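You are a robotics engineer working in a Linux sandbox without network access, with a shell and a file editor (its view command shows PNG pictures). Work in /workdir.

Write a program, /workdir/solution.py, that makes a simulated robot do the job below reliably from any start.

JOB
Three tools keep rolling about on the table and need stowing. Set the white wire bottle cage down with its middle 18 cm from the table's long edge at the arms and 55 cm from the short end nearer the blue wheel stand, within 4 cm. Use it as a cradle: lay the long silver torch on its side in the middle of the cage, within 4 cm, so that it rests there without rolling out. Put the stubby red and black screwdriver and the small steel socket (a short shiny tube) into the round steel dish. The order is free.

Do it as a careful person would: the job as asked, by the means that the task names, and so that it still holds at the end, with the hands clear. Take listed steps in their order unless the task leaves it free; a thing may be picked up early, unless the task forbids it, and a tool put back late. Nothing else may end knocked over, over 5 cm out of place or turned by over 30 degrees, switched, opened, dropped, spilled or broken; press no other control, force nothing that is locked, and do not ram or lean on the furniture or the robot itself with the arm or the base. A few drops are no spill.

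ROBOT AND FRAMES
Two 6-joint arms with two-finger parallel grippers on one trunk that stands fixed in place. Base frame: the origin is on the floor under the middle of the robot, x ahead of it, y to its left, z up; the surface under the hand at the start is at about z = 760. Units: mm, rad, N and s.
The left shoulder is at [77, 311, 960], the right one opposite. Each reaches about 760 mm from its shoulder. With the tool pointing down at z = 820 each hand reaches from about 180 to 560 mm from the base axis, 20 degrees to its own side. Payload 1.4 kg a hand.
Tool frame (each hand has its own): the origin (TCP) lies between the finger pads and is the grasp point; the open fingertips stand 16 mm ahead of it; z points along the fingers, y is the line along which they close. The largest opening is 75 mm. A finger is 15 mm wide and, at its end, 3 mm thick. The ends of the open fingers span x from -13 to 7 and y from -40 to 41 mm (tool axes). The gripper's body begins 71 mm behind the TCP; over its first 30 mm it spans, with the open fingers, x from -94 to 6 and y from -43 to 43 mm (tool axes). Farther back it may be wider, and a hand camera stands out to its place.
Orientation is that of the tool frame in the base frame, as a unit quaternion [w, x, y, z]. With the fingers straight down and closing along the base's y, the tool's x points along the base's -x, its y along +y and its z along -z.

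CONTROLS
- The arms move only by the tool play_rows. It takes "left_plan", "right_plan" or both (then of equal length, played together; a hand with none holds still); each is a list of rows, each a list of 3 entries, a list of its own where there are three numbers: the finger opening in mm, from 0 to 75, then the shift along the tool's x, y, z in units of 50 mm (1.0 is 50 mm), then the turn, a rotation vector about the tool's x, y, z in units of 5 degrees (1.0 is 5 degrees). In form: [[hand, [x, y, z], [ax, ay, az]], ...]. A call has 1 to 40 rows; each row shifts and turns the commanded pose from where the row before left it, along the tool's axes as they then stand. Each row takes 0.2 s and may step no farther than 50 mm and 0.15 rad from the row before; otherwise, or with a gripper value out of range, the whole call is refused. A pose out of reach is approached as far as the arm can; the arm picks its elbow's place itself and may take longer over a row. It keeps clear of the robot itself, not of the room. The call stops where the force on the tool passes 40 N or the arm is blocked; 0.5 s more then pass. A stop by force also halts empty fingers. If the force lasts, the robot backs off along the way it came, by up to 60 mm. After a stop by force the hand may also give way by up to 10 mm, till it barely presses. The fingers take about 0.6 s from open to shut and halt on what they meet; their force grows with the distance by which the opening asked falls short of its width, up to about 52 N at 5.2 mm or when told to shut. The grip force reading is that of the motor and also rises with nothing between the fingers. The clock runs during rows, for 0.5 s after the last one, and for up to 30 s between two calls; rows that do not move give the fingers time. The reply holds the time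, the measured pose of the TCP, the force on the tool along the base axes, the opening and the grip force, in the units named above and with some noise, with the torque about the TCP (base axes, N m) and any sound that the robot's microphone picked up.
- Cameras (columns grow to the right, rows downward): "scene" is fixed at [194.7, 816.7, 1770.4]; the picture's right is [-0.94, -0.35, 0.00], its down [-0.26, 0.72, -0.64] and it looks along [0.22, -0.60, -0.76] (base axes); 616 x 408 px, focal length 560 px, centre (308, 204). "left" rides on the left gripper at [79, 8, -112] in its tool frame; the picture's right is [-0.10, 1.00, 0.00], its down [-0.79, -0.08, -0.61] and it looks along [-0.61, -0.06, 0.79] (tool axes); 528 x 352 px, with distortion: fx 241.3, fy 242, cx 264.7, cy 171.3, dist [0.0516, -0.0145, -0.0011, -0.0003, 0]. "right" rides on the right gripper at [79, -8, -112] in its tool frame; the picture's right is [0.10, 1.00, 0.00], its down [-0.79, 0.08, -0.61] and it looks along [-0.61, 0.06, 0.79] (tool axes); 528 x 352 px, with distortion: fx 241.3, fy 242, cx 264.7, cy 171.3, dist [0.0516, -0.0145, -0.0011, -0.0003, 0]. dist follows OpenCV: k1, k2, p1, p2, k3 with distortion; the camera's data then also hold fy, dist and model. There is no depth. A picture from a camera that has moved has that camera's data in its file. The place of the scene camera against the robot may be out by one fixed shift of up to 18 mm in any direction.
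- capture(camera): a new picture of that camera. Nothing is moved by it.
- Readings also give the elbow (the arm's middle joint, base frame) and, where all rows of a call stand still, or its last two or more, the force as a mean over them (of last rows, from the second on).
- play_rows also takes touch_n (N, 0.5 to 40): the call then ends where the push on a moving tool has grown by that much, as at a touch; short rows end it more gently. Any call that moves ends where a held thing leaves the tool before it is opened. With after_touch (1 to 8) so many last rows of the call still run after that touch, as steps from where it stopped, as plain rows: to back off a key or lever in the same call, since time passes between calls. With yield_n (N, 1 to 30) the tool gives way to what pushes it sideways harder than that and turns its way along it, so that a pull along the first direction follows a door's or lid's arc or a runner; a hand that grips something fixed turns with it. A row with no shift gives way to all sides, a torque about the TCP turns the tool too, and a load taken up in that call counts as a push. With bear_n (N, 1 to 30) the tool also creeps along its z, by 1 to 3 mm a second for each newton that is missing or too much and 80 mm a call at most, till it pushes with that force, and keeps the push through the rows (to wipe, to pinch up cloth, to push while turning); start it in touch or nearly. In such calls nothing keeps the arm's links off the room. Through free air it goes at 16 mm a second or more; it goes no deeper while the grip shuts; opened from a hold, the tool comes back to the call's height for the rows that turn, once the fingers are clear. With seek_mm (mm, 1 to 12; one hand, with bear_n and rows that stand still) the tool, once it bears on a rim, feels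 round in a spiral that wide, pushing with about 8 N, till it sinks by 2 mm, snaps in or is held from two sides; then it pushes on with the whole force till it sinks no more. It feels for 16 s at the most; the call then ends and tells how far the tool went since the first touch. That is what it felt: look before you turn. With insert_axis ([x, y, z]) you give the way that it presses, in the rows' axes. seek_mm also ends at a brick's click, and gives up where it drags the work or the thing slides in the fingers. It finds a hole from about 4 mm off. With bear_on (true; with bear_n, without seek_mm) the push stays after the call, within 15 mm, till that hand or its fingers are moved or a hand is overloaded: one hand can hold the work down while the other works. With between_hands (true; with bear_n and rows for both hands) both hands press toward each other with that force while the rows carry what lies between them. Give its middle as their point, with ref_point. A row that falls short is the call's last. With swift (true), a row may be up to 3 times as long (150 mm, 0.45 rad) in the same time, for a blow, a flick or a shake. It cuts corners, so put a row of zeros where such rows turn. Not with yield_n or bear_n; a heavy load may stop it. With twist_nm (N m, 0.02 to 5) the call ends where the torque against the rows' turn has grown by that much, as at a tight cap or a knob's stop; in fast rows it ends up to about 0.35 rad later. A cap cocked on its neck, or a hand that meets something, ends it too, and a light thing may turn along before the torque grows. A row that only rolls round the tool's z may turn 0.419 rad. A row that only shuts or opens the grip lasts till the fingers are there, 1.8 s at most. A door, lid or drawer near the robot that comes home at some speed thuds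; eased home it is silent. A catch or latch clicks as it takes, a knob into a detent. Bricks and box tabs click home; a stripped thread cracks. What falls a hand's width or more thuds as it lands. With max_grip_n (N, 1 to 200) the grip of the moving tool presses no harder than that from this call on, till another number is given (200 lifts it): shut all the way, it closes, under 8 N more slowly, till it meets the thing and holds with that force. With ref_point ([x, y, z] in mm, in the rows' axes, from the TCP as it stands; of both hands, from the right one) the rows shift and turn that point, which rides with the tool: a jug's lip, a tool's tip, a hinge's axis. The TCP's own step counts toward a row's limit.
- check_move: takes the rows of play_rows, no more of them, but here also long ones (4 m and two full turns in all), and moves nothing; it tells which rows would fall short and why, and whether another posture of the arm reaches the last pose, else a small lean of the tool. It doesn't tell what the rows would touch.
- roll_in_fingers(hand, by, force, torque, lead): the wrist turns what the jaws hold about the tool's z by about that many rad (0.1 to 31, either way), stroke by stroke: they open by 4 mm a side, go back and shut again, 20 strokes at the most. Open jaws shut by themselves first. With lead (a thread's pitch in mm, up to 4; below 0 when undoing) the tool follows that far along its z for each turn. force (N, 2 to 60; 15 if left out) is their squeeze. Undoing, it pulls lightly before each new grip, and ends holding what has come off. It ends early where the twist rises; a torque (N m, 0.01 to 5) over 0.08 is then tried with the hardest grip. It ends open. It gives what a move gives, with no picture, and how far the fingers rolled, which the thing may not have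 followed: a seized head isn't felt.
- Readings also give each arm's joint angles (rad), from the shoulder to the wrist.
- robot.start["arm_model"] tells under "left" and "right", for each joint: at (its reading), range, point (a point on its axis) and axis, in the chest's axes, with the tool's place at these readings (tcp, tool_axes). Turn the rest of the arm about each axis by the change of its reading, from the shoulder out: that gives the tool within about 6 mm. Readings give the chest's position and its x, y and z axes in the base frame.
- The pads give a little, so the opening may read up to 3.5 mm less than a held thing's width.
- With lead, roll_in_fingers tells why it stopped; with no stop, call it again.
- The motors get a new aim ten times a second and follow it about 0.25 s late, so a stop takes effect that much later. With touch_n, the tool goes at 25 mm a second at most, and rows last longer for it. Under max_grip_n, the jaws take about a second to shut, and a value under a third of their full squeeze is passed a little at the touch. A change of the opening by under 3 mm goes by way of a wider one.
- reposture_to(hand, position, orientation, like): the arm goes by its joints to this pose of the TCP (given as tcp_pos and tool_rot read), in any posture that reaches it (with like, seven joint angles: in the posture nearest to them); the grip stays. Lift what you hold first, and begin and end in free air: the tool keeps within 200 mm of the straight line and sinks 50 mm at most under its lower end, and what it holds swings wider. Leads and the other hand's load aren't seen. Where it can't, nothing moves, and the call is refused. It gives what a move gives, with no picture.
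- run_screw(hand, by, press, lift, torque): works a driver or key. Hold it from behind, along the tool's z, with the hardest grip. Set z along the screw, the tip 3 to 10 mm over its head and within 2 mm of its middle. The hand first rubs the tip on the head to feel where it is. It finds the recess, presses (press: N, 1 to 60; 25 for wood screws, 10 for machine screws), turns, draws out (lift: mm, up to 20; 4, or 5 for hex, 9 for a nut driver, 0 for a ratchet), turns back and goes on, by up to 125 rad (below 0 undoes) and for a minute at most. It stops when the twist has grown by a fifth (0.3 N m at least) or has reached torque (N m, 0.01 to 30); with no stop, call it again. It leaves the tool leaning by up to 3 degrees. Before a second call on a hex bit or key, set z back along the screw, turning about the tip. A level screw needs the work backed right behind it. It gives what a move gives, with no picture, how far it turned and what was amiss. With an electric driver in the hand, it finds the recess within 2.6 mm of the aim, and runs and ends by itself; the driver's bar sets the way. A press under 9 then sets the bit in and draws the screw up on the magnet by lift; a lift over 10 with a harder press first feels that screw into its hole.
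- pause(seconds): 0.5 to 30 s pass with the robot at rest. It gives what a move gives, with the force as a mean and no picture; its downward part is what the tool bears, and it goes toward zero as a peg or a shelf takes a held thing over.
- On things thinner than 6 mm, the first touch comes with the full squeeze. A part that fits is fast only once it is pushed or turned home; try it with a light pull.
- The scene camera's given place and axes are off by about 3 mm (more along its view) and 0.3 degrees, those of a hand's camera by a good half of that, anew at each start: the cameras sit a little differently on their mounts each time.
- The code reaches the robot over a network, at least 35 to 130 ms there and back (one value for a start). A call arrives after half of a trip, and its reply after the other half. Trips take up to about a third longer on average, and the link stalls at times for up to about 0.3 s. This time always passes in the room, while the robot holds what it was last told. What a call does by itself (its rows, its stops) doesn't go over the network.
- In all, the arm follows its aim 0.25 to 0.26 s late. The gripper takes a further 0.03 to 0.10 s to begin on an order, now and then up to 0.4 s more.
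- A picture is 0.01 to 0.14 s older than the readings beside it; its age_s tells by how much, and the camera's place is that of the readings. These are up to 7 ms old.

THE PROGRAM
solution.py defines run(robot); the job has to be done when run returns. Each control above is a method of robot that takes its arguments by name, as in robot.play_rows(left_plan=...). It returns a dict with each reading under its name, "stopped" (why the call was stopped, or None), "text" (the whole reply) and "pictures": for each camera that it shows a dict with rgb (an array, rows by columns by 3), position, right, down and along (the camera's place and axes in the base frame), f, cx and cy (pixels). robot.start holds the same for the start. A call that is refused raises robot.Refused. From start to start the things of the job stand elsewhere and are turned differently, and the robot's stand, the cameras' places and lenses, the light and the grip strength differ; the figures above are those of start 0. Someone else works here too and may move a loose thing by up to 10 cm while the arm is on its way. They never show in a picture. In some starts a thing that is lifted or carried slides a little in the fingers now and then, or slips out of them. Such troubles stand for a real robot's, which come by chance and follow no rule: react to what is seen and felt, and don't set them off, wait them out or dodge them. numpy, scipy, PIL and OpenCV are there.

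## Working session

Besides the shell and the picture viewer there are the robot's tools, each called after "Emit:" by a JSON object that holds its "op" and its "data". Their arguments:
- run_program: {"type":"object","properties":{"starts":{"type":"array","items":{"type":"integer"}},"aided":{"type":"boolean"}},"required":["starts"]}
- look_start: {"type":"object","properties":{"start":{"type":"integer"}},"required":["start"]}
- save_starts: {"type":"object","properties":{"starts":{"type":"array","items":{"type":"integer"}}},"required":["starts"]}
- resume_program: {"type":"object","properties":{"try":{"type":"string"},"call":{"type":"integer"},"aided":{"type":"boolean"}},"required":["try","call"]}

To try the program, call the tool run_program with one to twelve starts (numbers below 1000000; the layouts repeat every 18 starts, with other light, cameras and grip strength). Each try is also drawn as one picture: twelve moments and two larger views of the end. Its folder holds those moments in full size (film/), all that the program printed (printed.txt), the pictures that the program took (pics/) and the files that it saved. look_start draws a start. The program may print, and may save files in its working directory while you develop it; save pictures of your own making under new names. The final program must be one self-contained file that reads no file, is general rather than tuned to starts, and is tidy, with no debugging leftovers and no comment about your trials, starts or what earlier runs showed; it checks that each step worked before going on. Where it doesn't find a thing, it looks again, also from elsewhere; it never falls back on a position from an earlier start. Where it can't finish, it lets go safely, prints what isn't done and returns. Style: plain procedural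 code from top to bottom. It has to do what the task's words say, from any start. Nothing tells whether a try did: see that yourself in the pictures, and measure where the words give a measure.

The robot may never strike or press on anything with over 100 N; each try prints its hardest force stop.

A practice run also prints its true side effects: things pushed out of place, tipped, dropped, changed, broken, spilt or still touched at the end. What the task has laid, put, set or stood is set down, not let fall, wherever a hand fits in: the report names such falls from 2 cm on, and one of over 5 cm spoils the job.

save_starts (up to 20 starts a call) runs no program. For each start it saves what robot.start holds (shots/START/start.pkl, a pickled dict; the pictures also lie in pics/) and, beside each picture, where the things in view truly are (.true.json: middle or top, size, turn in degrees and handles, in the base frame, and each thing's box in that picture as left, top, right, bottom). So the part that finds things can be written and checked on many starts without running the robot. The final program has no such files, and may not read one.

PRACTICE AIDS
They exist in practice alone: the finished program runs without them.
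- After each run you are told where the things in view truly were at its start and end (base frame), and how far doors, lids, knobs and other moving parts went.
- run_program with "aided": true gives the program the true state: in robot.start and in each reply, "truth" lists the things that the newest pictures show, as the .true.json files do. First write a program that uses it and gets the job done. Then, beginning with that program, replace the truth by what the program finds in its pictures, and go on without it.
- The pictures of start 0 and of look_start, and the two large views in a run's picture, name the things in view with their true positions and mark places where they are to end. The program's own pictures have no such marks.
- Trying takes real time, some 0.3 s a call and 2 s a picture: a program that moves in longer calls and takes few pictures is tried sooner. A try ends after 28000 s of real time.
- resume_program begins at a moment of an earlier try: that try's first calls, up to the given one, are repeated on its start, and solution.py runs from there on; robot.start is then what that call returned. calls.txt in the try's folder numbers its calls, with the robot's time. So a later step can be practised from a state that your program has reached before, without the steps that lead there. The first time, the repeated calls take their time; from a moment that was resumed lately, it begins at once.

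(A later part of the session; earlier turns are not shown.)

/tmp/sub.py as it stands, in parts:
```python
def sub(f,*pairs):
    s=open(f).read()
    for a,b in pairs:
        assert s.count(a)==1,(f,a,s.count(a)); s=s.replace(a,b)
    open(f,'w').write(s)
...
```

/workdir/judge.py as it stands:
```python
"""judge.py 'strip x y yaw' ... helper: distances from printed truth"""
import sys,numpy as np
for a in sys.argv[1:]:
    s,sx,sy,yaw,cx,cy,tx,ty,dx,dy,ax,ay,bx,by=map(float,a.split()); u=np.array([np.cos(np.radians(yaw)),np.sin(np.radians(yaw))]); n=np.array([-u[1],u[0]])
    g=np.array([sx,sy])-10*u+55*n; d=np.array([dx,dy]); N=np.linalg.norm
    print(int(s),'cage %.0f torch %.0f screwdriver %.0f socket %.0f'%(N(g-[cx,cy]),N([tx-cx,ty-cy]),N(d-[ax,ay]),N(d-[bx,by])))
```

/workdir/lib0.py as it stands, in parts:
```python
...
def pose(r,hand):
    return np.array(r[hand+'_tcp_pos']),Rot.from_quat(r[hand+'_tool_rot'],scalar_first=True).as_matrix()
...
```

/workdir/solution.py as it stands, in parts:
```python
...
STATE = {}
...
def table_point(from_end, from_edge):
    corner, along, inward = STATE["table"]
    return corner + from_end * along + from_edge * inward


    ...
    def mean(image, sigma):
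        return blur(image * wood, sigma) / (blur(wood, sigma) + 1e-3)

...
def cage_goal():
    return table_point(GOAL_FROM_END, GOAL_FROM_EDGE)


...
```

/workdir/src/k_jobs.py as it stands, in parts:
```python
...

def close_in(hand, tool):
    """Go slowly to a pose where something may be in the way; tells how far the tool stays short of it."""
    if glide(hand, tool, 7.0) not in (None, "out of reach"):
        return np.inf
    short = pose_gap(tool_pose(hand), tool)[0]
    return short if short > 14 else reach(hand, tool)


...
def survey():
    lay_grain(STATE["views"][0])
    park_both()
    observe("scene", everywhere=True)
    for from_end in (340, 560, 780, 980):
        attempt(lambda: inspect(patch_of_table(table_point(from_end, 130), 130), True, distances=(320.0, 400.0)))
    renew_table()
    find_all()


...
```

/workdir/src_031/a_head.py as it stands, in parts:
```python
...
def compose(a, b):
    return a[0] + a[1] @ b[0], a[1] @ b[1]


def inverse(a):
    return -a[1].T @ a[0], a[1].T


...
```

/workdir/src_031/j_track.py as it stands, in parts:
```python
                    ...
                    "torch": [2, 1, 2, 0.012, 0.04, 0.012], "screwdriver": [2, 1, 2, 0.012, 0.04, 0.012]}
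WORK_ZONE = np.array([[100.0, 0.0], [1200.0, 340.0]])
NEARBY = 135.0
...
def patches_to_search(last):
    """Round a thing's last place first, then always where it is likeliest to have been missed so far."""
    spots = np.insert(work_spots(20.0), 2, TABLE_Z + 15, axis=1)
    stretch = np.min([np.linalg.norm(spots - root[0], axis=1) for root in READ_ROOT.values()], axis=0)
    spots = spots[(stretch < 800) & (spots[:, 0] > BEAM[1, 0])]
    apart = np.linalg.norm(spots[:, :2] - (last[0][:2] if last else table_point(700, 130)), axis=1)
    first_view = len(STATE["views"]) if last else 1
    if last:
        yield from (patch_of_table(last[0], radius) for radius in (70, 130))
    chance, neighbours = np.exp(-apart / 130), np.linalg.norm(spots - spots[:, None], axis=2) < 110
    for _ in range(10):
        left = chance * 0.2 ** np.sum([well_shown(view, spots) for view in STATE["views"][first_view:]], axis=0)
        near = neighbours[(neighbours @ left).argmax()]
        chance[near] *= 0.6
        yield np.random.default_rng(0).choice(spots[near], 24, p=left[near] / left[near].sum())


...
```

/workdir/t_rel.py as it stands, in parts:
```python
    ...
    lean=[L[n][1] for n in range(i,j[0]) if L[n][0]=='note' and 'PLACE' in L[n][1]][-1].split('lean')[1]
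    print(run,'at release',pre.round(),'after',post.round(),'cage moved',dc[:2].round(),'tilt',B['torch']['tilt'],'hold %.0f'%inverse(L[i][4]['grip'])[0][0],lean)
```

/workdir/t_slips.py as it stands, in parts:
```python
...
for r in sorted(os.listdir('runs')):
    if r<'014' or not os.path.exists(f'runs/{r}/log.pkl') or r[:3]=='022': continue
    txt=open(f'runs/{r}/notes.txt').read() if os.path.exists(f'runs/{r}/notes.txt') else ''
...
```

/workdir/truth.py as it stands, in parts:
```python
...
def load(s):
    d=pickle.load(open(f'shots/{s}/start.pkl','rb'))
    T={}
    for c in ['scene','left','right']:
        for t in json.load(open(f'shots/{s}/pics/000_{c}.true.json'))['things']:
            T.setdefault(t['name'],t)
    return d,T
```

Emit:
{"op": "run_program", "data": {"starts": [312,222,223,224,225,226]}}

```text
start 312: the program ran to its end; ended at 303 s after 182 calls; force stops 0; side effects: none; picture: runs/032_start312/film.png
truly, at the start (base frame, mm): bottle cage middle [415.0, 433.0, 794.0], turned 84.0 degrees; table front strip top [315.0, 340.0, 760.0], turned -90.0 degrees; torch middle [213.0, 343.0, 782.0], turned 95.0 degrees; stubby screwdriver middle [226.0, 149.0, 776.0], turned -97.0 degrees; parts dish top [397.0, 131.0, 774.0], turned 89.0 degrees; 13 mm socket middle [299.0, -91.0, 774.0], turned 130.0 degrees; jockey wheel middle [474.0, -326.0, 767.0], turned -70.0 degrees; derailleur clamp band middle [486.0, -399.0, 790.0], turned to 0.0 degrees (shut 0.0, open 100.0); gear tray middle [491.0, -390.0, 777.0], turned 170.0 degrees; front derailleur middle [486.0, -426.0, 782.0], turned -90.0 degrees; jockey wheel middle [544.0, -332.0, 767.0], turned -90.0 degrees; derailleur cage middle [472.0, -460.0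, 806.0], slid to -0.0 (shut 0.0, open 12.0); 16-tooth sprocket middle [530.0, -110.0, 761.0], turned -90.0 degrees; 18-tooth sprocket middle [625.0, -100.0, 761.0], turned -70.0 degrees; bell lever middle [526.0, 468.0, 777.0], turned to -0.0 degrees (shut 0.0, open 20.0); steel parts dish middle [397.0, 131.0, 781.0], turned 89.0 degrees
truly, at the end (base frame, mm): bottle cage middle [374.0, 342.0, 794.0], turned 84.0 degrees; table front strip top [315.0, 340.0, 760.0], turned -90.0 degrees; torch middle [374.0, 369.0, 785.0], turned 83.0 degrees; stubby screwdriver middle [409.0, 124.0, 790.0], turned -98.0 degrees; parts dish top [397.0, 131.0, 774.0], turned 89.0 degrees; 13 mm socket middle [366.0, 132.0, 788.0], turned -109.0 degrees; derailleur cage middle [472.0, -460.0, 806.0], slid to -0.0 (shut 0.0, open 12.0); derailleur clamp band middle [486.0, -399.0, 790.0], turned to 0.0 degrees (shut 0.0, open 100.0); front derailleur middle [486.0, -426.0, 782.0], turned -90.0 degrees; saddle middle [479.0, -620.0, 793.0], turned -167.0 degrees; gear tray middle [491.0, -390.0, 777.0], turned 170.0 degrees; jockey wheel middle [474.0, -326.0, 767.0], turned -70.0 degrees; bell lever middle [526.0, 468.0, 777.0], turned to -0.0 degrees (shut 0.0, open 20.0); bicycle bell middle [574.0, 485.0, 782.0], turned -70.0 degrees; jockey wheel middle [544.0, -332.0, 767.0], turned -90.0 degrees; tyre lever middle [560.0, 385.0, 764.0], turned 8.0 degrees
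truly, parts that move: derailleur clamp band turns from 0 (shut) to 100 (open) degrees: 0 at the start, 0 to 0 on the way, 0 at the end; derailleur cage slides from 0 (shut) to 12 (open) mm: -0 at the start, -0 to -0 on the way, -0 at the end; bell lever turns from 0 (shut) to 20 (open) degrees: -0 at the start, -0 to -0 on the way, -0 at the end; lamp key slides from 0 (shut) to 2 (open) mm: -0 at the start, -0 to -0 on the way, -0 at the end; derailleur cable arm turns from 0 (shut) to 25 (open) degrees: -0 at the start, -0 to -0 on the way, -0 at the end; left pedal spindle turns from 0 (shut) to 360 (open) degrees: -0 at the start, -0 to -0 on the way, -0 at the end; right pedal spindle turns from 0 (shut) to 360 (open) degrees: -0 at the start, -0 to -0 on the way, -0 at the end

start 222: the program ran to its end; ended at 321 s after 185 calls; force stops 0; side effects: none; picture: runs/032_start222/film.png
truly, at the start (base frame, mm): bottle cage middle [415.0, 433.0, 794.0], turned 84.0 degrees; table front strip top [315.0, 340.0, 760.0], turned -90.0 degrees; torch middle [213.0, 343.0, 782.0], turned 95.0 degrees; stubby screwdriver middle [226.0, 149.0, 776.0], turned -97.0 degrees; parts dish top [397.0, 131.0, 774.0], turned 89.0 degrees; 13 mm socket middle [299.0, -91.0, 774.0], turned 130.0 degrees; steel parts dish middle [397.0, 131.0, 781.0], turned 89.0 degrees; worn brake pad middle [526.0, 7.0, 765.0], turned -100.0 degrees; left pedal spindle middle [542.0, 75.0, 772.0], turned to -0.0 degrees (shut 0.0, open 360.0); left pedal middle [530.0, 130.0, 772.0], turned -78.0 degrees; 16-tooth sprocket middle [530.0, -110.0, 761.0], turned -90.0 degrees; new brake pad middle [585.0, 6.0, 765.0], turned -91.0 degrees; bell lever middle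 [526.0, 468.0, 777.0], turned to -0.0 degrees (shut 0.0, open 20.0); tyre lever middle [548.0, 312.0, 764.0], turned -6.0 degrees; tyre lever middle [554.0, 349.0, 764.0], turned 1.0 degrees; tyre lever middle [560.0, 385.0, 764.0], turned 8.0 degrees
truly, at the end (base frame, mm): bottle cage middle [372.0, 348.0, 794.0], turned 96.0 degrees; table front strip top [315.0, 340.0, 760.0], turned -90.0 degrees; torch middle [367.0, 372.0, 787.0], turned 93.0 degrees; stubby screwdriver middle [409.0, 126.0, 790.0], turned -81.0 degrees; parts dish top [397.0, 131.0, 774.0], turned 89.0 degrees; 13 mm socket middle [371.0, 115.0, 788.0], turned 130.0 degrees; derailleur cage middle [472.0, -460.0, 806.0], slid to -0.0 (shut 0.0, open 12.0); derailleur clamp band middle [486.0, -399.0, 790.0], turned to 0.0 degrees (shut 0.0, open 100.0); front derailleur middle [486.0, -426.0, 782.0], turned -90.0 degrees; gear tray middle [491.0, -390.0, 777.0], turned 170.0 degrees; saddle middle [479.0, -620.0, 793.0], turned -167.0 degrees; jockey wheel middle [474.0, -326.0, 767.0], turned -70.0 degrees; bell lever middle [526.0, 468.0, 777.0], turned to -0.0 degrees (shut 0.0, open 20.0); bicycle bell middle [574.0, 485.0, 782.0], turned -70.0 degrees; jockey wheel middle [544.0, -332.0, 767.0], turned -90.0 degrees; tyre lever middle [560.0, 385.0, 764.0], turned 8.0 degrees
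truly, parts that move: left pedal spindle turns from 0 (shut) to 360 (open) degrees: -0 at the start, -0 to -0 on the way, -0 at the end; bell lever turns from 0 (shut) to 20 (open) degrees: -0 at the start, -0 to -0 on the way, -0 at the end; derailleur clamp band turns from 0 (shut) to 100 (open) degrees: 0 at the start, 0 to 0 on the way, 0 at the end; derailleur cable arm turns from 0 (shut) to 25 (open) degrees: -0 at the start, -0 to -0 on the way, -0 at the end; lamp key slides from 0 (shut) to 2 (open) mm: -0 at the start, -0 to -0 on the way, -0 at the end; derailleur cage slides from 0 (shut) to 12 (open) mm: -0 at the start, -0 to -0 on the way, -0 at the end; right pedal spindle turns from 0 (shut) to 360 (open) degrees: -0 at the start, -0 to -0 on the way, -0 at the end
Trouble: stopped on the way: stopped in row 9 (left hand): the held thing left the tool; the commanded pose is now the measured one.

start 223: the program ran to its end; ended at 303 s after 160 calls; force stops 0; side effects: none; picture: runs/032_start223/film.png
truly, at the start (base frame, mm): bottle cage middle [703.0, 262.0, 794.0], turned 103.0 degrees; table front strip top [499.0, 53.0, 760.0], turned -135.0 degrees; torch middle [435.0, 115.0, 782.0], turned 57.0 degrees; stubby screwdriver middle [246.0, -92.0, 776.0], turned -120.0 degrees; parts dish top [407.0, -124.0, 774.0], turned -135.0 degrees; 13 mm socket middle [234.0, -216.0, 774.0], turned -85.0 degrees; steel parts dish middle [407.0, -124.0, 781.0], turned -135.0 degrees; worn brake pad middle [412.0, -331.0, 765.0], turned -145.0 degrees; left pedal middle [502.0, -247.0, 772.0], turned -123.0 degrees; left pedal spindle middle [472.0, -294.0, 772.0], turned to -0.0 degrees (shut 0.0, open 360.0); new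 brake pad middle [453.0, -374.0, 765.0], turned -136.0 degrees; 16-tooth sprocket middle [332.0, -417.0, 761.0], turned -135.0 degrees; right pedal spindle middle [542.0, -352.0, 772.0], turned to -0.0 degrees (shut 0.0, open 360.0); tyre lever middle [643.0, -132.0, 764.0], turned -51.0 degrees; right pedal middle [587.0, -318.0, 772.0], turned -143.0 degrees
truly, at the end (base frame, mm): bottle cage middle [546.0, 17.0, 794.0], turned 84.0 degrees; table front strip top [499.0, 53.0, 760.0], turned -135.0 degrees; torch middle [548.0, 42.0, 786.0], turned 83.0 degrees; stubby screwdriver middle [391.0, -123.0, 790.0], turned -118.0 degrees; parts dish top [407.0, -124.0, 774.0], turned -135.0 degrees; 13 mm socket middle [430.0, -141.0, 788.0], turned 152.0 degrees; 16-tooth sprocket middle [332.0, -417.0, 761.0], turned -135.0 degrees; 18-tooth sprocket middle [407.0, -477.0, 761.0], turned -115.0 degrees; worn brake pad middle [412.0, -331.0, 765.0], turned -145.0 degrees; new brake pad middle [453.0, -374.0, 765.0], turned -136.0 degrees; jockey wheel middle [185.0, -584.0, 767.0], turned -135.0 degrees; worn brake pad middle [498.0, -421.0, 765.0], turned -127.0 degrees; 21-tooth sprocket middle [481.0, -537.0, 761.0], turned -95.0 degrees; left pedal spindle middle [472.0, -294.0, 772.0], turned to -0.0 degrees (shut 0.0, open 360.0); new brake pad middle [538.0, -464.0, 765.0], turned -118.0 degrees; gear tray middle [107.0, -587.0, 777.0], turned 125.0 degrees
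truly, parts that move: left pedal spindle turns from 0 (shut) to 360 (open) degrees: -0 at the start, -0 to -0 on the way, -0 at the end; right pedal spindle turns from 0 (shut) to 360 (open) degrees: -0 at the start, -0 to -0 on the way, -0 at the end; bell lever turns from 0 (shut) to 20 (open) degrees: -0 at the start, -0 to -0 on the way, -0 at the end

start 224: the program ran to its end; ended at 293 s after 169 calls; force stops 0; side effects: none; picture: runs/032_start224/film.png
truly, at the start (base frame, mm): bottle cage middle [706.0, 206.0, 794.0], turned 57.0 degrees; table front strip top [498.0, 53.0, 760.0], turned -135.0 degrees; torch middle [489.0, 154.0, 782.0], turned 46.0 degrees; stubby screwdriver middle [238.0, -86.0, 776.0], turned 52.0 degrees; parts dish top [407.0, -124.0, 774.0], turned -135.0 degrees; 13 mm socket middle [208.0, -174.0, 774.0], turned 42.0 degrees; steel parts dish middle [407.0, -124.0, 781.0], turned -135.0 degrees; left pedal middle [502.0, -247.0, 772.0], turned -123.0 degrees; worn brake pad middle [412.0, -331.0, 765.0], turned -145.0 degrees; left pedal spindle middle [472.0, -294.0, 772.0], turned to -0.0 degrees (shut 0.0, open 360.0); new brake pad middle [453.0, -374.0, 765.0], turned -136.0 degrees; 16-tooth sprocket middle [332.0, -417.0, 761.0], turned -135.0 degrees; right pedal spindle middle [542.0, -352.0, 772.0], turned to -0.0 degrees (shut 0.0, open 360.0); right pedal middle [587.0, -318.0, 772.0], turned -143.0 degrees; tyre lever middle [643.0, -131.0, 764.0], turned -51.0 degrees; worn brake pad middle [498.0, -421.0, 765.0], turned -127.0 degrees
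truly, at the end (base frame, mm): bottle cage middle [544.0, 18.0, 794.0], turned 60.0 degrees; table front strip top [498.0, 53.0, 760.0], turned -135.0 degrees; torch middle [553.0, 37.0, 787.0], turned 59.0 degrees; stubby screwdriver middle [395.0, -118.0, 790.0], turned 80.0 degrees; parts dish top [407.0, -124.0, 774.0], turned -135.0 degrees; 13 mm socket middle [436.0, -125.0, 788.0], turned 12.0 degrees; 16-tooth sprocket middle [332.0, -417.0, 761.0], turned -135.0 degrees; 18-tooth sprocket middle [407.0, -477.0, 761.0], turned -115.0 degrees; jockey wheel middle [185.0, -584.0, 767.0], turned -135.0 degrees; worn brake pad middle [412.0, -331.0, 765.0], turned -145.0 degrees; new brake pad middle [453.0, -374.0, 765.0], turned -136.0 degrees; derailleur clamp band middle [97.0, -591.0, 790.0], turned to 0.0 degrees (shut 0.0, open 100.0); gear tray middle [107.0, -587.0, 777.0], turned 125.0 degrees; worn brake pad middle [498.0, -421.0, 765.0], turned -127.0 degrees; 21-tooth sprocket middle [481.0, -537.0, 761.0], turned -95.0 degrees; left pedal spindle middle [472.0, -294.0, 772.0], turned to -0.0 degrees (shut 0.0, open 360.0)
truly, parts that move: left pedal spindle turns from 0 (shut) to 360 (open) degrees: -0 at the start, -0 to -0 on the way, -0 at the end; right pedal spindle turns from 0 (shut) to 360 (open) degrees: -0 at the start, -0 to -0 on the way, -0 at the end; derailleur clamp band turns from 0 (shut) to 100 (open) degrees: 0 at the start, 0 to 0 on the way, 0 at the end; derailleur cage slides from 0 (shut) to 12 (open) mm: -0 at the start, -0 to -0 on the way, -0 at the end; bell lever turns from 0 (shut) to 20 (open) degrees: -0 at the start, -0 to -0 on the way, -0 at the end; lamp key slides from 0 (shut) to 2 (open) mm: -0 at the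 start, -0 to -0 on the way, -0 at the end

start 225: the program ran to its end; ended at 338 s after 199 calls; force stops 0; side effects: none; picture: runs/032_start225/film.png
truly, at the start (base frame, mm): bottle cage middle [656.0, 126.0, 794.0], turned -149.0 degrees; table front strip top [499.0, -18.0, 760.0], turned -135.0 degrees; torch middle [424.0, 27.0, 782.0], turned 60.0 degrees; stubby screwdriver middle [274.0, -118.0, 776.0], turned 15.0 degrees; parts dish top [407.0, -194.0, 774.0], turned -135.0 degrees; 13 mm socket middle [310.0, -257.0, 774.0], turned 96.0 degrees; steel parts dish middle [407.0, -194.0, 781.0], turned -135.0 degrees; left pedal middle [502.0, -318.0, 772.0], turned -123.0 degrees; worn brake pad middle [412.0, -402.0, 765.0], turned -145.0 degrees; left pedal spindle middle [472.0, -365.0, 772.0], turned to -0.0 degrees (shut 0.0, open 360.0); new brake pad middle [453.0, -445.0, 765.0], turned -136.0 degrees; 16-tooth sprocket middle [332.0, -488.0, 761.0], turned -135.0 degrees; tyre lever middle [643.0, -202.0, 764.0], turned -51.0 degrees; right pedal spindle middle [542.0, -422.0, 772.0], turned to -0.0 degrees (shut 0.0, open 360.0); right pedal middle [587.0, -389.0, 772.0], turned -143.0 degrees
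truly, at the end (base frame, mm): bottle cage middle [540.0, -56.0, 794.0], turned 118.0 degrees; torch middle [529.0, -35.0, 786.0], turned 118.0 degrees; stubby screwdriver middle [409.0, -179.0, 790.0], turned 20.0 degrees; parts dish top [407.0, -194.0, 774.0], turned -135.0 degrees; 13 mm socket middle [430.0, -211.0, 788.0], turned 16.0 degrees; 16-tooth sprocket middle [332.0, -488.0, 761.0], turned -135.0 degrees; worn brake pad middle [412.0, -402.0, 765.0], turned -145.0 degrees; new brake pad middle [453.0, -445.0, 765.0], turned -136.0 degrees; 18-tooth sprocket middle [407.0, -548.0, 761.0], turned -115.0 degrees; jockey wheel middle [141.0, -601.0, 767.0], turned -115.0 degrees; left pedal spindle middle [472.0, -365.0, 772.0], turned to -0.0 degrees (shut 0.0, open 360.0); worn brake pad middle [498.0, -492.0, 765.0], turned -127.0 degrees; jockey wheel middle [185.0, -655.0, 767.0], turned -135.0 degrees; left pedal middle [502.0, -318.0, 772.0], turned -123.0 degrees; derailleur clamp band middle [97.0, -661.0, 790.0], turned to 0.0 degrees (shut 0.0, open 100.0); right pedal spindle middle [542.0, -422.0, 772.0], turned to -0.0 degrees (shut 0.0, open 360.0)
truly, parts that move: left pedal spindle turns from 0 (shut) to 360 (open) degrees: -0 at the start, -0 to -0 on the way, -0 at the end; right pedal spindle turns from 0 (shut) to 360 (open) degrees: -0 at the start, -0 to -0 on the way, -0 at the end; derailleur clamp band turns from 0 (shut) to 100 (open) degrees: 0 at the start, 0 to 0 on the way, 0 at the end; derailleur cage slides from 0 (shut) to 12 (open) mm: -0 at the start, -0 to -0 on the way, -0 at the end; derailleur cable arm turns from 0 (shut) to 25 (open) degrees: -0 at the start, -0 to -0 on the way, -0 at the end; bell lever turns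 from 0 (shut) to 20 (open) degrees: -0 at the start, -0 to -0 on the way, -0 at the end; lamp key slides from 0 (shut) to 2 (open) mm: -0 at the start, -0 to -0 on the way, -0 at the end

start 226: the program ran to its end; ended at 329 s after 188 calls; force stops 0; side effects: none; picture: runs/032_start226/film.png
truly, at the start (base frame, mm): bottle cage middle [644.0, 88.0, 794.0], turned 84.0 degrees; table front strip top [569.0, -18.0, 760.0], turned -135.0 degrees; torch middle [453.0, -1.0, 782.0], turned -133.0 degrees; stubby screwdriver middle [354.0, -111.0, 776.0], turned -82.0 degrees; parts dish top [477.0, -194.0, 774.0], turned -135.0 degrees; 13 mm socket middle [374.0, -276.0, 774.0], turned -149.0 degrees; steel parts dish middle [477.0, -194.0, 781.0], turned -135.0 degrees; worn brake pad middle [483.0, -402.0, 765.0], turned -145.0 degrees; left pedal middle [573.0, -318.0, 772.0], turned -123.0 degrees; left pedal spindle middle [542.0, -365.0, 772.0], turned to -0.0 degrees (shut 0.0, open 360.0); 16-tooth sprocket middle [403.0, -488.0, 761.0], turned -135.0 degrees; new brake pad middle [524.0, -445.0, 765.0], turned -136.0 degrees
truly, at the end (base frame, mm): bottle cage middle [628.0, -45.0, 794.0], turned 146.0 degrees; table front strip top [569.0, -18.0, 760.0], turned -135.0 degrees; torch middle [602.0, -29.0, 784.0], turned 145.0 degrees; stubby screwdriver middle [468.0, -202.0, 790.0], turned -79.0 degrees; parts dish top [477.0, -194.0, 774.0], turned -135.0 degrees; 13 mm socket middle [507.0, -194.0, 788.0], turned -149.0 degrees; 16-tooth sprocket middle [403.0, -488.0, 761.0], turned -135.0 degrees; jockey wheel middle [211.0, -601.0, 767.0], turned -115.0 degrees; worn brake pad middle [483.0, -402.0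, 765.0], turned -145.0 degrees; jockey wheel middle [256.0, -655.0, 767.0], turned -135.0 degrees; 18-tooth sprocket middle [477.0, -548.0, 761.0], turned -115.0 degrees; derailleur clamp band middle [168.0, -661.0, 790.0], turned to 0.0 degrees (shut 0.0, open 100.0); new brake pad middle [524.0, -445.0, 765.0], turned -136.0 degrees; gear tray middle [178.0, -658.0, 777.0], turned 125.0 degrees; left pedal spindle middle [542.0, -365.0, 772.0], turned to -0.0 degrees (shut 0.0, open 360.0); front derailleur middle [149.0, -681.0, 782.0], turned -135.0 degrees
truly, parts that move: left pedal spindle turns from 0 (shut) to 360 (open) degrees: -0 at the start, -0 to -0 on the way, -0 at the end; derailleur clamp band turns from 0 (shut) to 100 (open) degrees: 0 at the start, 0 to 0 on the way, 0 at the end; derailleur cage slides from 0 (shut) to 12 (open) mm: -0 at the start, -0 to -0 on the way, -0 at the end; right pedal spindle turns from 0 (shut) to 360 (open) degrees: -0 at the start, -0 to -0 on the way, -0 at the end; bell lever turns from 0 (shut) to 20 (open) degrees: -0 at the start, -0 to -0 on the way, -0 at the end; lamp key slides from 0 (shut) to 2 (open) mm: -0 at the start, -0 to -0 on the way, -0 at the end
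```

```bash
cd /workdir; python judge.py "312 315 340 -90 374 342 374 369 397 131 409 124 366 132" "222 315 340 -90 372 348 367 372 397 131 409 126 371 115" "223 499 53 -135 546 17 548 42 407 -124 391 -123 430 -141" "224 498 53 -135 544 18 553 37 407 -124 395 -118 436 -125" "225 499 -18 -135 540 -56 529 -35 407 -194 409 -179 430 -211" "226 569 -18 -135 628 -45 602 -29 477 -194 468 -202 507 -194"; for s in 312 222 223 224 225 226; do echo == $s; grep -E "PICK|MISHAP|STOP|MOVED" runs/032_start$s/notes.txt | cut -c1-130; done; ls runs/032_start226 runs/032_start226/film
```

```text
312 cage 9 torch 27 screwdriver 14 socket 31
222 cage 3 torch 25 screwdriver 13 socket 31
223 cage 4 torch 25 screwdriver 16 socket 29
224 cage 3 torch 21 screwdriver 13 socket 29
225 cage 8 torch 24 screwdriver 15 socket 29
226 cage 14 torch 31 screwdriver 12 socket 30
== 312
42 t=77 PICK screwdriver left at [-29.  -0.   4.] lean (30, 0) cost 0.7 open 64.0  
88 t=128 PICK socket left at [ 7.  1. -0.] lean (10, 0) cost 0.1 open 48.0  
135 t=177 PICK cage left at [60. 37. 58.] lean (5, 5) cost 0.8 open 35.0  
181 t=227 PICK torch left at [67. -3.  7.] lean (24, 24) cost 2.3 open 63.0  
== 222
22 t=57 PICK screwdriver left at [-29.  -0.   4.] lean (30, 0) cost 0.7 open 64.0  
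46 t=84 STOP stopped in row 9 (left hand): the held thing left the tool; the commanded pose is now the measured one
47 t=89 MISHAP stopped on the way: stopped in row 9 (left hand): the held thing left the tool; the commanded pose is now the measu
54 t=96 see left 1s | dish 0.70 | scre 0.67 MOVED 87 [300. 125. 774.] | sock 0.53 | lost []
55 t=96 PICK socket left at [ 7. -0.  0.] lean (0, 0) cost 0.0 open 48.0  
99 t=143 PICK cage left at [60. 37. 58.] lean (5, 5) cost 0.8 open 35.0  
145 t=195 PICK torch left at [67. -3.  7.] lean (24, 24) cost 3.4 open 54.0  
196 t=253 PICK screwdriver left at [23. -0.  8.] lean (0, 0) cost 4.0 open 15.4  
== 223
23 t=67 PICK screwdriver right at [-26.  -0.   5.] lean (10, 0) cost 0.2 open 64.0  
64 t=117 PICK socket right at [ 7. -1.  0.] lean (10, 0) cost 0.1 open 48.0  
105 t=163 PICK cage left at [60. 37. 58.] lean (51, 9) cost 2.4 open 35.0  
152 t=220 PICK torch left at [75.  0.  2.] lean (0, 0) cost 0.3 open 74.0  
== 224
31 t=76 PICK screwdriver right at [-26.   0.   5.] lean (10, 0) cost 0.2 open 64.0  
73 t=125 PICK socket right at [ 7. -0.  0.] lean (0, 0) cost 0.5 open 48.0  
115 t=165 PICK cage left at [-53.  39.  45.] lean (33, -15) cost 1.7 open 35.0  
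160 t=216 PICK torch left at [75. -0.  2.] lean (10, 0) cost 0.3 open 74.0  
== 225
57 t=101 PICK screwdriver right at [-26.  -0.   5.] lean (0, 0) cost 0.0 open 64.0  
104 t=150 PICK socket right at [ 7. -2.  2.] lean (20, 0) cost 0.3 open 48.0  
147 t=192 PICK cage left at [-53.  39.  45.] lean (18, -15) cost 1.5 open 35.0  
151 t=210 see left 1s | cage 0.56 MOVED 23 [655. 126. 760.] | lost []
152 t=210 PICK cage left at [ 60. -37.  58.] lean (30, 5) cost 1.1 open 35.0  
204 t=266 PICK torch left at [76.  0.  2.] lean (30, 0) cost 0.6 open 74.0  
== 226
27 t=68 PICK screwdriver right at [-26.  -0.   5.] lean (10, 0) cost 0.3 open 64.0  
69 t=117 PICK socket right at [ 7. -0.  1.] lean (10, 0) cost 0.1 open 48.0  
114 t=164 PICK cage left at [60. 37. 58.] lean (51, 9) cost 2.3 open 35.0  
176 t=234 PICK torch right at [76. -0.  2.] lean (30, 0) cost 0.6 open 74.0  
235 t=309 see right 2s | dish 0.59 | scre 0.63 | torc 0.35 MOVED 12 [598. -27. 784.] | cage 0.52 | sock 0.36 | lost []
runs/032_start226:
calls.txt
film
film.png
log.pkl
notes.txt
pics
printed.txt
solution.py

runs/032_start226/film:
00_0s.png
01_15s.png
02_37s.png
03_76s.png
04_97s.png
05_108s.png
06_135s.png
07_157s.png
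08_196s.png
09_254s.png
10_284s.png
11_329s.png
```

View /workdir/runs/032_start226/film.png

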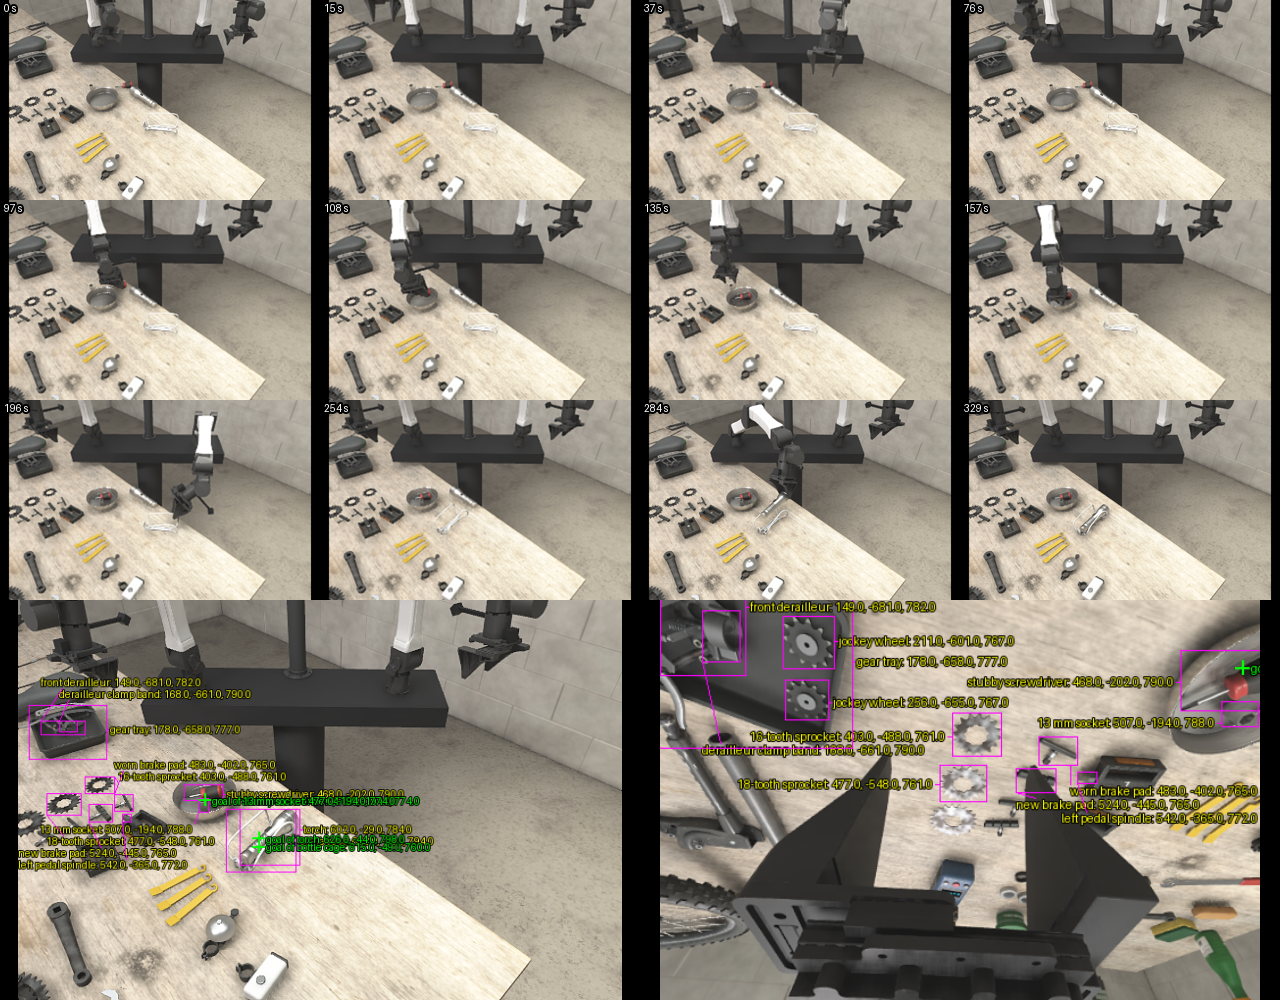

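```bash
cd /workdir && export OMP_NUM_THREADS=1; cat > t_torchend.py <<'E'
from t_step import *
for r in sorted(os.listdir('runs')):
    if r<'025' or not os.path.exists(f'runs/{r}/log.pkl'): continue
    L=pickle.load(open(f'runs/{r}/log.pkl','rb'))
    k=[j for j,e in enumerate(L) if e[0]=='note' and 'PICK torch' in e[1]]
    if not k: continue
    k=k[-1]; C=[e for e in L[k:] if e[0]=='capture']; held=[e for e in C if e[4] and e[4]['name']=='torch']
    if not held or 'torch' not in C[-1][5]: continue
    before=held[-1][5]['cage']; first=C[[id(c) for c in C].index(id(held[-1]))+1][5]; end=C[-1][5]
    rel=lambda a,b:compose(inverse(a),b)[0].round()
    place=[e[1] for e in L[k:] if e[0]=='note' and ('PLACE' in e[1] or 'close_in' in e[1])]; ip=max(i for i,p in enumerate(place) if 'PLACE' in p and i<5)
    print(r[4:],L[k][1][11:50],'| released',rel(before,first['torch']),'cage moved',rel(before,end['cage'])[:2],'end',rel(end['cage'],end['torch']),'|',place[ip].split('lean')[1],place[ip+1][9:50])
E
python t_torchend.py
```

```text
start200 left at [66.  2.  8.] lean (12, -12) co | released [20. -0. 24.] cage moved [0. 0.] end [22. -3. 24.] |  (1, 0) open 63.0  short 0.9 [ 0.3 -0.2  0.9] F [-3.9, -1.8,
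start201 left at [75.  0.  2.] lean (0, 0) cost  | released [21. -1. 24.] cage moved [ 0. -0.] end [22.  3. 24.] |  (17, -17) open 74.0  short 1.5 [ 0.6 -0.9  1. ] F [-2.8, 0.6, 
start202 left at [66.  2.  8.] lean (12, -12) co | released [20.  4. 24.] cage moved [-3.  1.] end [26. -0. 24.] |  (17, 17) open 63.0  short 4.1 [ 3.  -2.3  1.5] F [3.0, -2.6, 
start203 left at [75.  0.  2.] lean (0, 0) cost  | released [20.  1. 24.] cage moved [-1. -1.] end [23.  1. 24.] |  (5, 0) open 74.0  short 1.5 [-0.4 -1.1 -1. ] F [11.6, -3.1,
start204 left at [67. -3.  7.] lean (24, 24) cos | released [20.  0. 24.] cage moved [0. 0.] end [18.  2. 24.] |  (0, 0) open 74.0  short 1.0 [ 0.  -1.  -0.2] F [2.2, 0.9, 1
start205 left at [75.  0.  2.] lean (0, 0) cost  | released [21. -3. 24.] cage moved [-4. -1.] end [24. -1. 24.] |  (9, -9) open 74.0  short 2.3 [ 2.3 -0.   0.2] F [-6.9, 1.7, 
start206 left at [75. -0.  2.] lean (10, 0) cost | released [21. -3. 24.] cage moved [-4. -2.] end [26.  2. 24.] |  (19, -17) open 74.0  short 3.2 [ 3.  -0.9  0.8] F [5.7, -3.2, 
start207 left at [76.  0.  2.] lean (30, 0) cost | released [23. -1. 24.] cage moved [-0. -0.] end [25.  1. 24.] |  (30, 0) open 63.0  short 1.5 [-1.4  0.4  0.1] F [-1.7, 0.5, 
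start208 right at [76. -0.  2.] lean (30, 0) cos | released [20. -2. 24.] cage moved [-2. -2.] end [24.  0. 24.] |  (32, 9) open 74.0  short 1.8 [ 1.7  0.8 -0.1] F [-0.9, -0.5,
start209 right at [76. -0.  2.] lean (30, 0) cos | released [21. -0. 24.] cage moved [1. 0.] end [23. -1. 24.] |  (31, 0) open 74.0  short 1.4 [-0.7  0.9 -0.8] F [-5.4, -1.9,
start210 left at [75. -0.  2.] lean (0, 0) cost  | released [19.  0. 24.] cage moved [-3. -1.] end [23.  0. 24.] |  (2, 0) open 74.0  short 1.8 [ 0.1  1.6 -0.8] F [-2.4, -0.1,
start211 left at [75. -0.  2.] lean (0, 0) cost  | released [20.  1. 24.] cage moved [-3. -1.] end [25.  0. 24.] |  (9, 9) open 74.0  short 1.1 [ 0.9 -0.6  0.3] F [4.9, -5.6, 
start212 right at [76. -0.  2.] lean (30, 0) cos | released [20. -3. 24.] cage moved [-1. -0.] end [22.  0. 24.] |  (33, 0) open 63.0  short 2.3 [0.8 1.9 1. ] F [1.3, 1.7, -1.0
start213 left at [75. -0.  2.] lean (0, 0) cost  | released [21.  1. 24.] cage moved [-1.  1.] end [23.  0. 24.] |  (1, 0) open 74.0  short 0.9 [-0.5 -0.7 -0.2] F [-1.8, -1.2,
start214 right at [76.  0.  2.] lean (30, 0) cos | released [20.  0. 24.] cage moved [ 0. -1.] end [19. -2. 24.] |  (39, -9) open 63.0  short 1.1 [ 1.   0.4 -0.2] F [2.3, 0.6, -
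start215 left at [75. -0.  2.] lean (0, 0) cost  | released [21. -0. 24.] cage moved [-2.  1.] end [22. -1. 24.] |  (0, 0) open 74.0  short 1.0 [-0.3  1.  -0.1] F [1.8, -0.6, 
start216 left at [75.  0.  2.] lean (0, 0) cost  | released [21.  2. 24.] cage moved [-3.  0.] end [26.  4. 24.] |  (17, -17) open 74.0  short 0.8 [ 0.  -0.4  0.7] F [5.1, 0.3, -
start217 right at [76. -0.  2.] lean (30, 0) cos | released [23.  1. 24.] cage moved [-1. -0.] end [31. -2. 24.] |  (38, -9) open 74.0  short 0.5 [-0.2 -0.3 -0.2] F [-1.4, -1.1,
start218 left at [65.  2.  8.] lean (16, -12) co | released [21. -0. 24.] cage moved [-0.  1.] end [23.  2. 24.] |  (12, -9) open 63.0  short 0.4 [-0.2  0.3 -0.1] F [-0.1, -1.5,
start219 left at [75.  0.  2.] lean (0, 0) cost  | released [21.  0. 24.] cage moved [-0. -1.] end [24.  0. 24.] |  (17, -17) open 74.0  short 1.5 [0.2 0.3 1.5] F [-11.7, 3.8, -0
start220 left at [75.  0.  2.] lean (12, -12) co | released [19. -3. 24.] cage moved [-2. -1.] end [25. -2. 24.] |  (17, -17) open 74.0  short 2.9 [ 1.9 -1.6  1.4] F [3.5, -1.1, 
start221 left at [75.  0.  2.] lean (10, 0) cost | released [21. -0. 24.] cage moved [-2. -2.] end [25. -1. 24.] |  (10, 0) open 74.0  short 0.6 [ 0.4 -0.4  0.1] F [2.3, 0.3, -
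start222 left at [67. -3.  7.] lean (24, 24) cos | released [22. -2. 24.] cage moved [ 0. -1.] end [22.  7. 24.] |  (2, 0) open 74.0  short 1.1 [0.9 0.5 0.3] F [-1.3, 0.5, 0.2
start223 left at [75.  0.  2.] lean (0, 0) cost  | released [20. -1. 24.] cage moved [-3. -1.] end [24.  0. 24.] |  (10, -9) open 74.0  short 1.0 [ 0.8 -0.5 -0.1] F [3.5, -2.0, 
start224 left at [75. -0.  2.] lean (10, 0) cost | released [21.  1. 24.] cage moved [ 2. -1.] end [20.  1. 24.] |  (20, -17) open 74.0  short 1.6 [-0.7  0.1 -1.4] F [-7.5, 2.3, 
start225 left at [76.  0.  2.] lean (30, 0) cost | released [21. -1. 24.] cage moved [-1.  1.] end [24.  1. 24.] |  (31, 0) open 63.0  short 1.0 [ 0.8 -0.   0.5] F [-0.5, 0.8, 
start226 right at [76. -0.  2.] lean (30, 0) cos | released [19. -2. 24.] cage moved [-6. -2.] end [33.  2. 24.] |  (32, 9) open 74.0  short 2.8 [ 2.4  0.1 -1.4] F [-8.5, -7.4,
start312 left at [67. -3.  7.] lean (24, 24) cos | released [20. -1. 24.] cage moved [-3. -0.] end [26.  7. 24.] |  (5, 0) open 74.0  short 0.9 [ 0.3 -0.8 -0.2] F [-1.1, -0.7,
```

```bash
cd /workdir && export OMP_NUM_THREADS=1 && cat > /tmp/e.py <<'E'
import sys; sys.path.insert(0,'/workdir')
from sub import *
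sub('src/j_track.py',
('''    """Round a thing's last place first, then always where it is likeliest to have been missed so far."""
''','''    """Round a thing's last place first, then always where it is likeliest to have been missed so far:
    near that place or, if it has none, near the other things."""
'''),
('''    apart = np.linalg.norm(spots[:, :2] - (last[0][:2] if last else table_point(700, 130)), axis=1)
''','''    near_to = [last[0][:2]] if last else [cage_goal()] + [pose[0][:2] for pose in STATE["things"].values()]
    apart = np.linalg.norm(spots[:, :2] - np.mean(near_to, axis=0), axis=1)
'''),
("WORK_ZONE = np.array","# The free strip of the table before the arms, measured from its end and from its edge.\nWORK_ZONE = np.array"))
sub('src/k_jobs.py',("for from_end in (340, 560, 780, 980):","for from_end in np.linspace(*WORK_ZONE[:, 0], 6)[1:-1]:"))
E
python /tmp/e.py; ./build.sh; cat > lint.py <<'E'
import ast,re,collections
s=open('/workdir/solution.py').read(); t=ast.parse(s)
loads=collections.Counter(n.id for n in ast.walk(t) if isinstance(n,ast.Name) and isinstance(n.ctx,ast.Load))
defs=[]
for n in t.body:
    if isinstance(n,(ast.FunctionDef,ast.ClassDef)): defs.append(n.name)
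    elif isinstance(n,ast.Assign): defs+=[x.id for g in n.targets for x in ast.walk(g) if isinstance(x,ast.Name)]
    elif isinstance(n,(ast.Import,ast.ImportFrom)): defs+=[a.asname or a.name for a in n.names]
print('unused',[d for d in defs if not loads[d]]); print('twice',[d for d,c in collections.Counter(defs).items() if c>1])
for f in ast.walk(t):
    if isinstance(f,ast.FunctionDef):
        L={n.id for n in ast.walk(f) if isinstance(n,ast.Name) and isinstance(n.ctx,ast.Load)}
        S={n.id for n in ast.walk(f) if isinstance(n,ast.Name) and isinstance(n.ctx,ast.Store)}|{a.arg for a in f.args.args}
        if S-L-{'_'}: print('unused local',f.name,S-L-{'_'})
        if S&set(defs): print('shadows',f.name,S&set(defs))
print('long',[(i+1,len(l)) for i,l in enumerate(s.split('\n')) if len(l)>120])
print('blank3',[s[:m.start()].count('\n')+1 for m in re.finditer(r'\n{4,}',s)])
print('prints',re.findall(r'print\(.*',s)); print(re.findall(r'(?i)\b(?:trial|debug|truth|open\(|pickle|todo)\w*',s))
keys=collections.Counter(re.findall(r'STATE\["([a-z ]+)"\]',s)); print(keys)
E
python lint.py
```

```text
1948 solution.py
unused ['map_coordinates', 'minimize']
twice []
shadows front_edge {'run'}
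shadows match_grain {'fit', 'other'}
shadows link_view {'other'}
shadows path_shapes {'lift'}
shadows read_probes {'look'}
shadows fit {'look'}
shadows refine {'look'}
shadows search {'look'}
shadows evidence {'look'}
long [(234, 128), (391, 126), (438, 121), (600, 124), (676, 121), (687, 129), (795, 130), (855, 124), (856, 123), (1105, 123), (1183, 121), (1288, 122), (1312, 125), (1386, 125), (1489, 127), (1530, 121), (1751, 124), (1881, 126)]
blank3 [578]
prints ['print(f"Trouble: {mishap}.")', 'print("Not done: nothing is stowed, since no end of the table is seen.")', 'print(f"Not done: the {name} is not seen in its place.")']
[]
Counter({'things': 34, 'views': 15, 'trust': 11, 'table': 10, 'load': 10, 'opening': 10, 'links': 7, 'reading': 7, 'mount': 5, 'errors': 4, 'aim': 4, 'offset': 3, 'robot': 3, 'tried': 3, 'slack': 3, 'searches': 3, 'stand': 3, 'lens': 2})
```

```bash
cd /workdir && awk 'length>120 {print FILENAME": "FNR": "$0}' src/*.py; grep -n "\blook\b" src/i_see.py src/j_track.py src/d_map.py | grep -v '"""\|^.*#' | cut -c1-170; tail -c 200 src/e_body.py | cat -A | tail -4
```

```text
src/c_table.py: 70:             corners.append((end.sum(), np.array([best[:2], *square_axes(best[2], sense)]), EDGE_STEP * front.cumsum().argmax()))
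src/d_map.py: 133:             add(np.r_[columns[a], columns[b]], misses, 1 / (blurring ** 2 + misses[0] ** 2 / (1 + np.median(misses[0] ** 2))))
src/d_map.py: 180:         view["joints"] = solve_joints(camera, compose(view["given"], inverse(STATE["mount"][camera])), READ_ROOT[camera])
src/f_shapes.py: 21:            "screwdriver": np.array([[-46, 6], [-43, 13], [-37, 17], [-20, 16.5], [-5, 12.5], [6, 13], [7, 2.7], [47, 2.7]]),
src/f_shapes.py: 97:     places = {"torch": [(66.0, 2.0, 44.0, 0.0), (66.0, 8.0, 44.0, 0.5), (75.0, 2.0, 44.0, 0.3), (-22.0, 6.0, 29.0, 1.0)],
src/f_shapes.py: 108:     return [(carry(pose, point), pose[1] @ turn(unit(along), roll) @ unit(np.cross(along, point)), 0.0, 2 * WIRE, 0.0, np.eye(3))
src/g_plan.py: 107:                 yield (point - ahead * z, np.c_[np.cross(y, z), y, z]), compose((point, tilt), shifted(pose, -point)), width, cost
src/g_plan.py: 167:                     blind = sum(behind_beam(hand, backed_off(tool, back), pose[0]) for back in (STAND_OFF, LAST_LOOK[name]))
src/g_plan.py: 168:                     options.append({**pick, "opening": opening, "cost": cost + crowding + blind + repeat_cost(hand, tool)})
src/h_move.py: 121:     lifts = [np.array([0, -a, b * a, (1 - b) * a, 0, 0]) for a in (0, 0.05, 0.1, 0.16, 0.24, 0.35) for b in (0, 0.6, -0.6)]
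src/h_move.py: 199:             if not load or (load_gaps(load["name"], compose(forward(hand, q), load["grip"]), cKDTree(cloud)) > 20).all():
src/i_see.py: 103:             band("torch", 30, 76, 0.4 * GREY - 0.1 * BLACK, 0.3), band("torch", 42, 76, -0.15 * GREY - 0.25 * BLACK, 0.8),
src/i_see.py: 127:             band("socket", -10, -3, 0.1 * GREY - 0.3 * BLACK, 0.4), probes(17 * out + 10 * X, np.cross(X, out), -0.2 * BUSY)]
src/i_see.py: 201:     return {**view, **{key: blur(view[key], sigma / 2 if view["camera"] == "scene" else sigma) for key in ("edge", "paint")}}
src/j_track.py: 74:     guesses = np.random.default_rng(0).normal(size=(900, 6)) * [2.5, 1, 2.5, 3.5, 5 if name in ("cage", "socket") else 10, 3.5]
src/j_track.py: 115:     nearer = [corner for corner, length in corners if stand is not None and (stand - corner[0]) @ corner[1] < length / 2]
src/k_jobs.py: 164:         if holder in inspect(patch_of_table(STATE["things"][holder][0], radius), near=(hand, true_joints(hand)), shun=shun):
src/k_jobs.py: 294:                  table=UNKNOWN_TABLE, stand=None, things={}, trust={}, searches=dict.fromkeys(THINGS, 0), tried=[], load=None,
src/i_see.py:139:def read_probes(view, look, places, turns):
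src/i_see.py:143:    sight = look[:, 0:3] - eye[:, None]
src/i_see.py:144:    across = np.cross(look[:, 3:6], sight)
src/i_see.py:147:    pixels = pixels_of(view, (sight + look[:, 6:7] * across) @ to_camera)
src/i_see.py:151:    value = edge * look[:, 13] + np.einsum("nmk,mk->nm", sample(view["paint"], pixels), look[:, 14:])
src/i_see.py:152:    facing = np.minimum(*[np.einsum("nmk,mk->nm", sight, look[:, k:k + 3]) for k in (7, 10)]) <= 0
src/i_see.py:157:def fit(view, look, places, turns):
src/i_see.py:159:    value, facing, seen = read_probes(view, look, places, turns)
src/i_see.py:160:    weight = look[:, 13:].clip(0).sum(1)
src/i_see.py:190:    look = LOOKS[kind_of(name, pose)]
src/i_see.py:194:        return fit(view, look, *moved(pose, tried @ freedom, pose[0]))[0] - stiffness * (tried ** 2).sum(1)
src/i_see.py:218:    look = LOOKS[kind_of(name, home)]
src/i_see.py:219:    look = look[::len(look) // 90 * 2 + 1]
src/i_see.py:222:    fits = np.array([np.concatenate([fit(rough, look, batch, np.broadcast_to(rot, (len(batch), 3, 3)))[0]
src/j_track.py:52:def evidence(views, look, places, turns, doubt):
src/j_track.py:54:    weight, total = look[:, 13:].clip(0).sum(1), 0.0
src/j_track.py:56:        value, _, seen = read_probes(view, look, places, turns)
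src/j_track.py:83:    views, load, seen = [look(camera) for camera in cameras], STATE["load"], []
src/j_track.py:114:    corners, stand = find_corners(tied_views() + [look("scene")]), STATE["stand"]
src/j_track.py:124:    view = look(hand)
src/d_map.py:232:def look(camera):
- z)]$
    finger = np.linalg.norm(np.maximum(beyond, 0), axis=1) + np.minimum(beyond.max(1), 0)$
    return np.min([finger] + [box_distance(points, box) for box in (PALM, MOTOR, CAMERA_ARM)], axis=0)$
$
```

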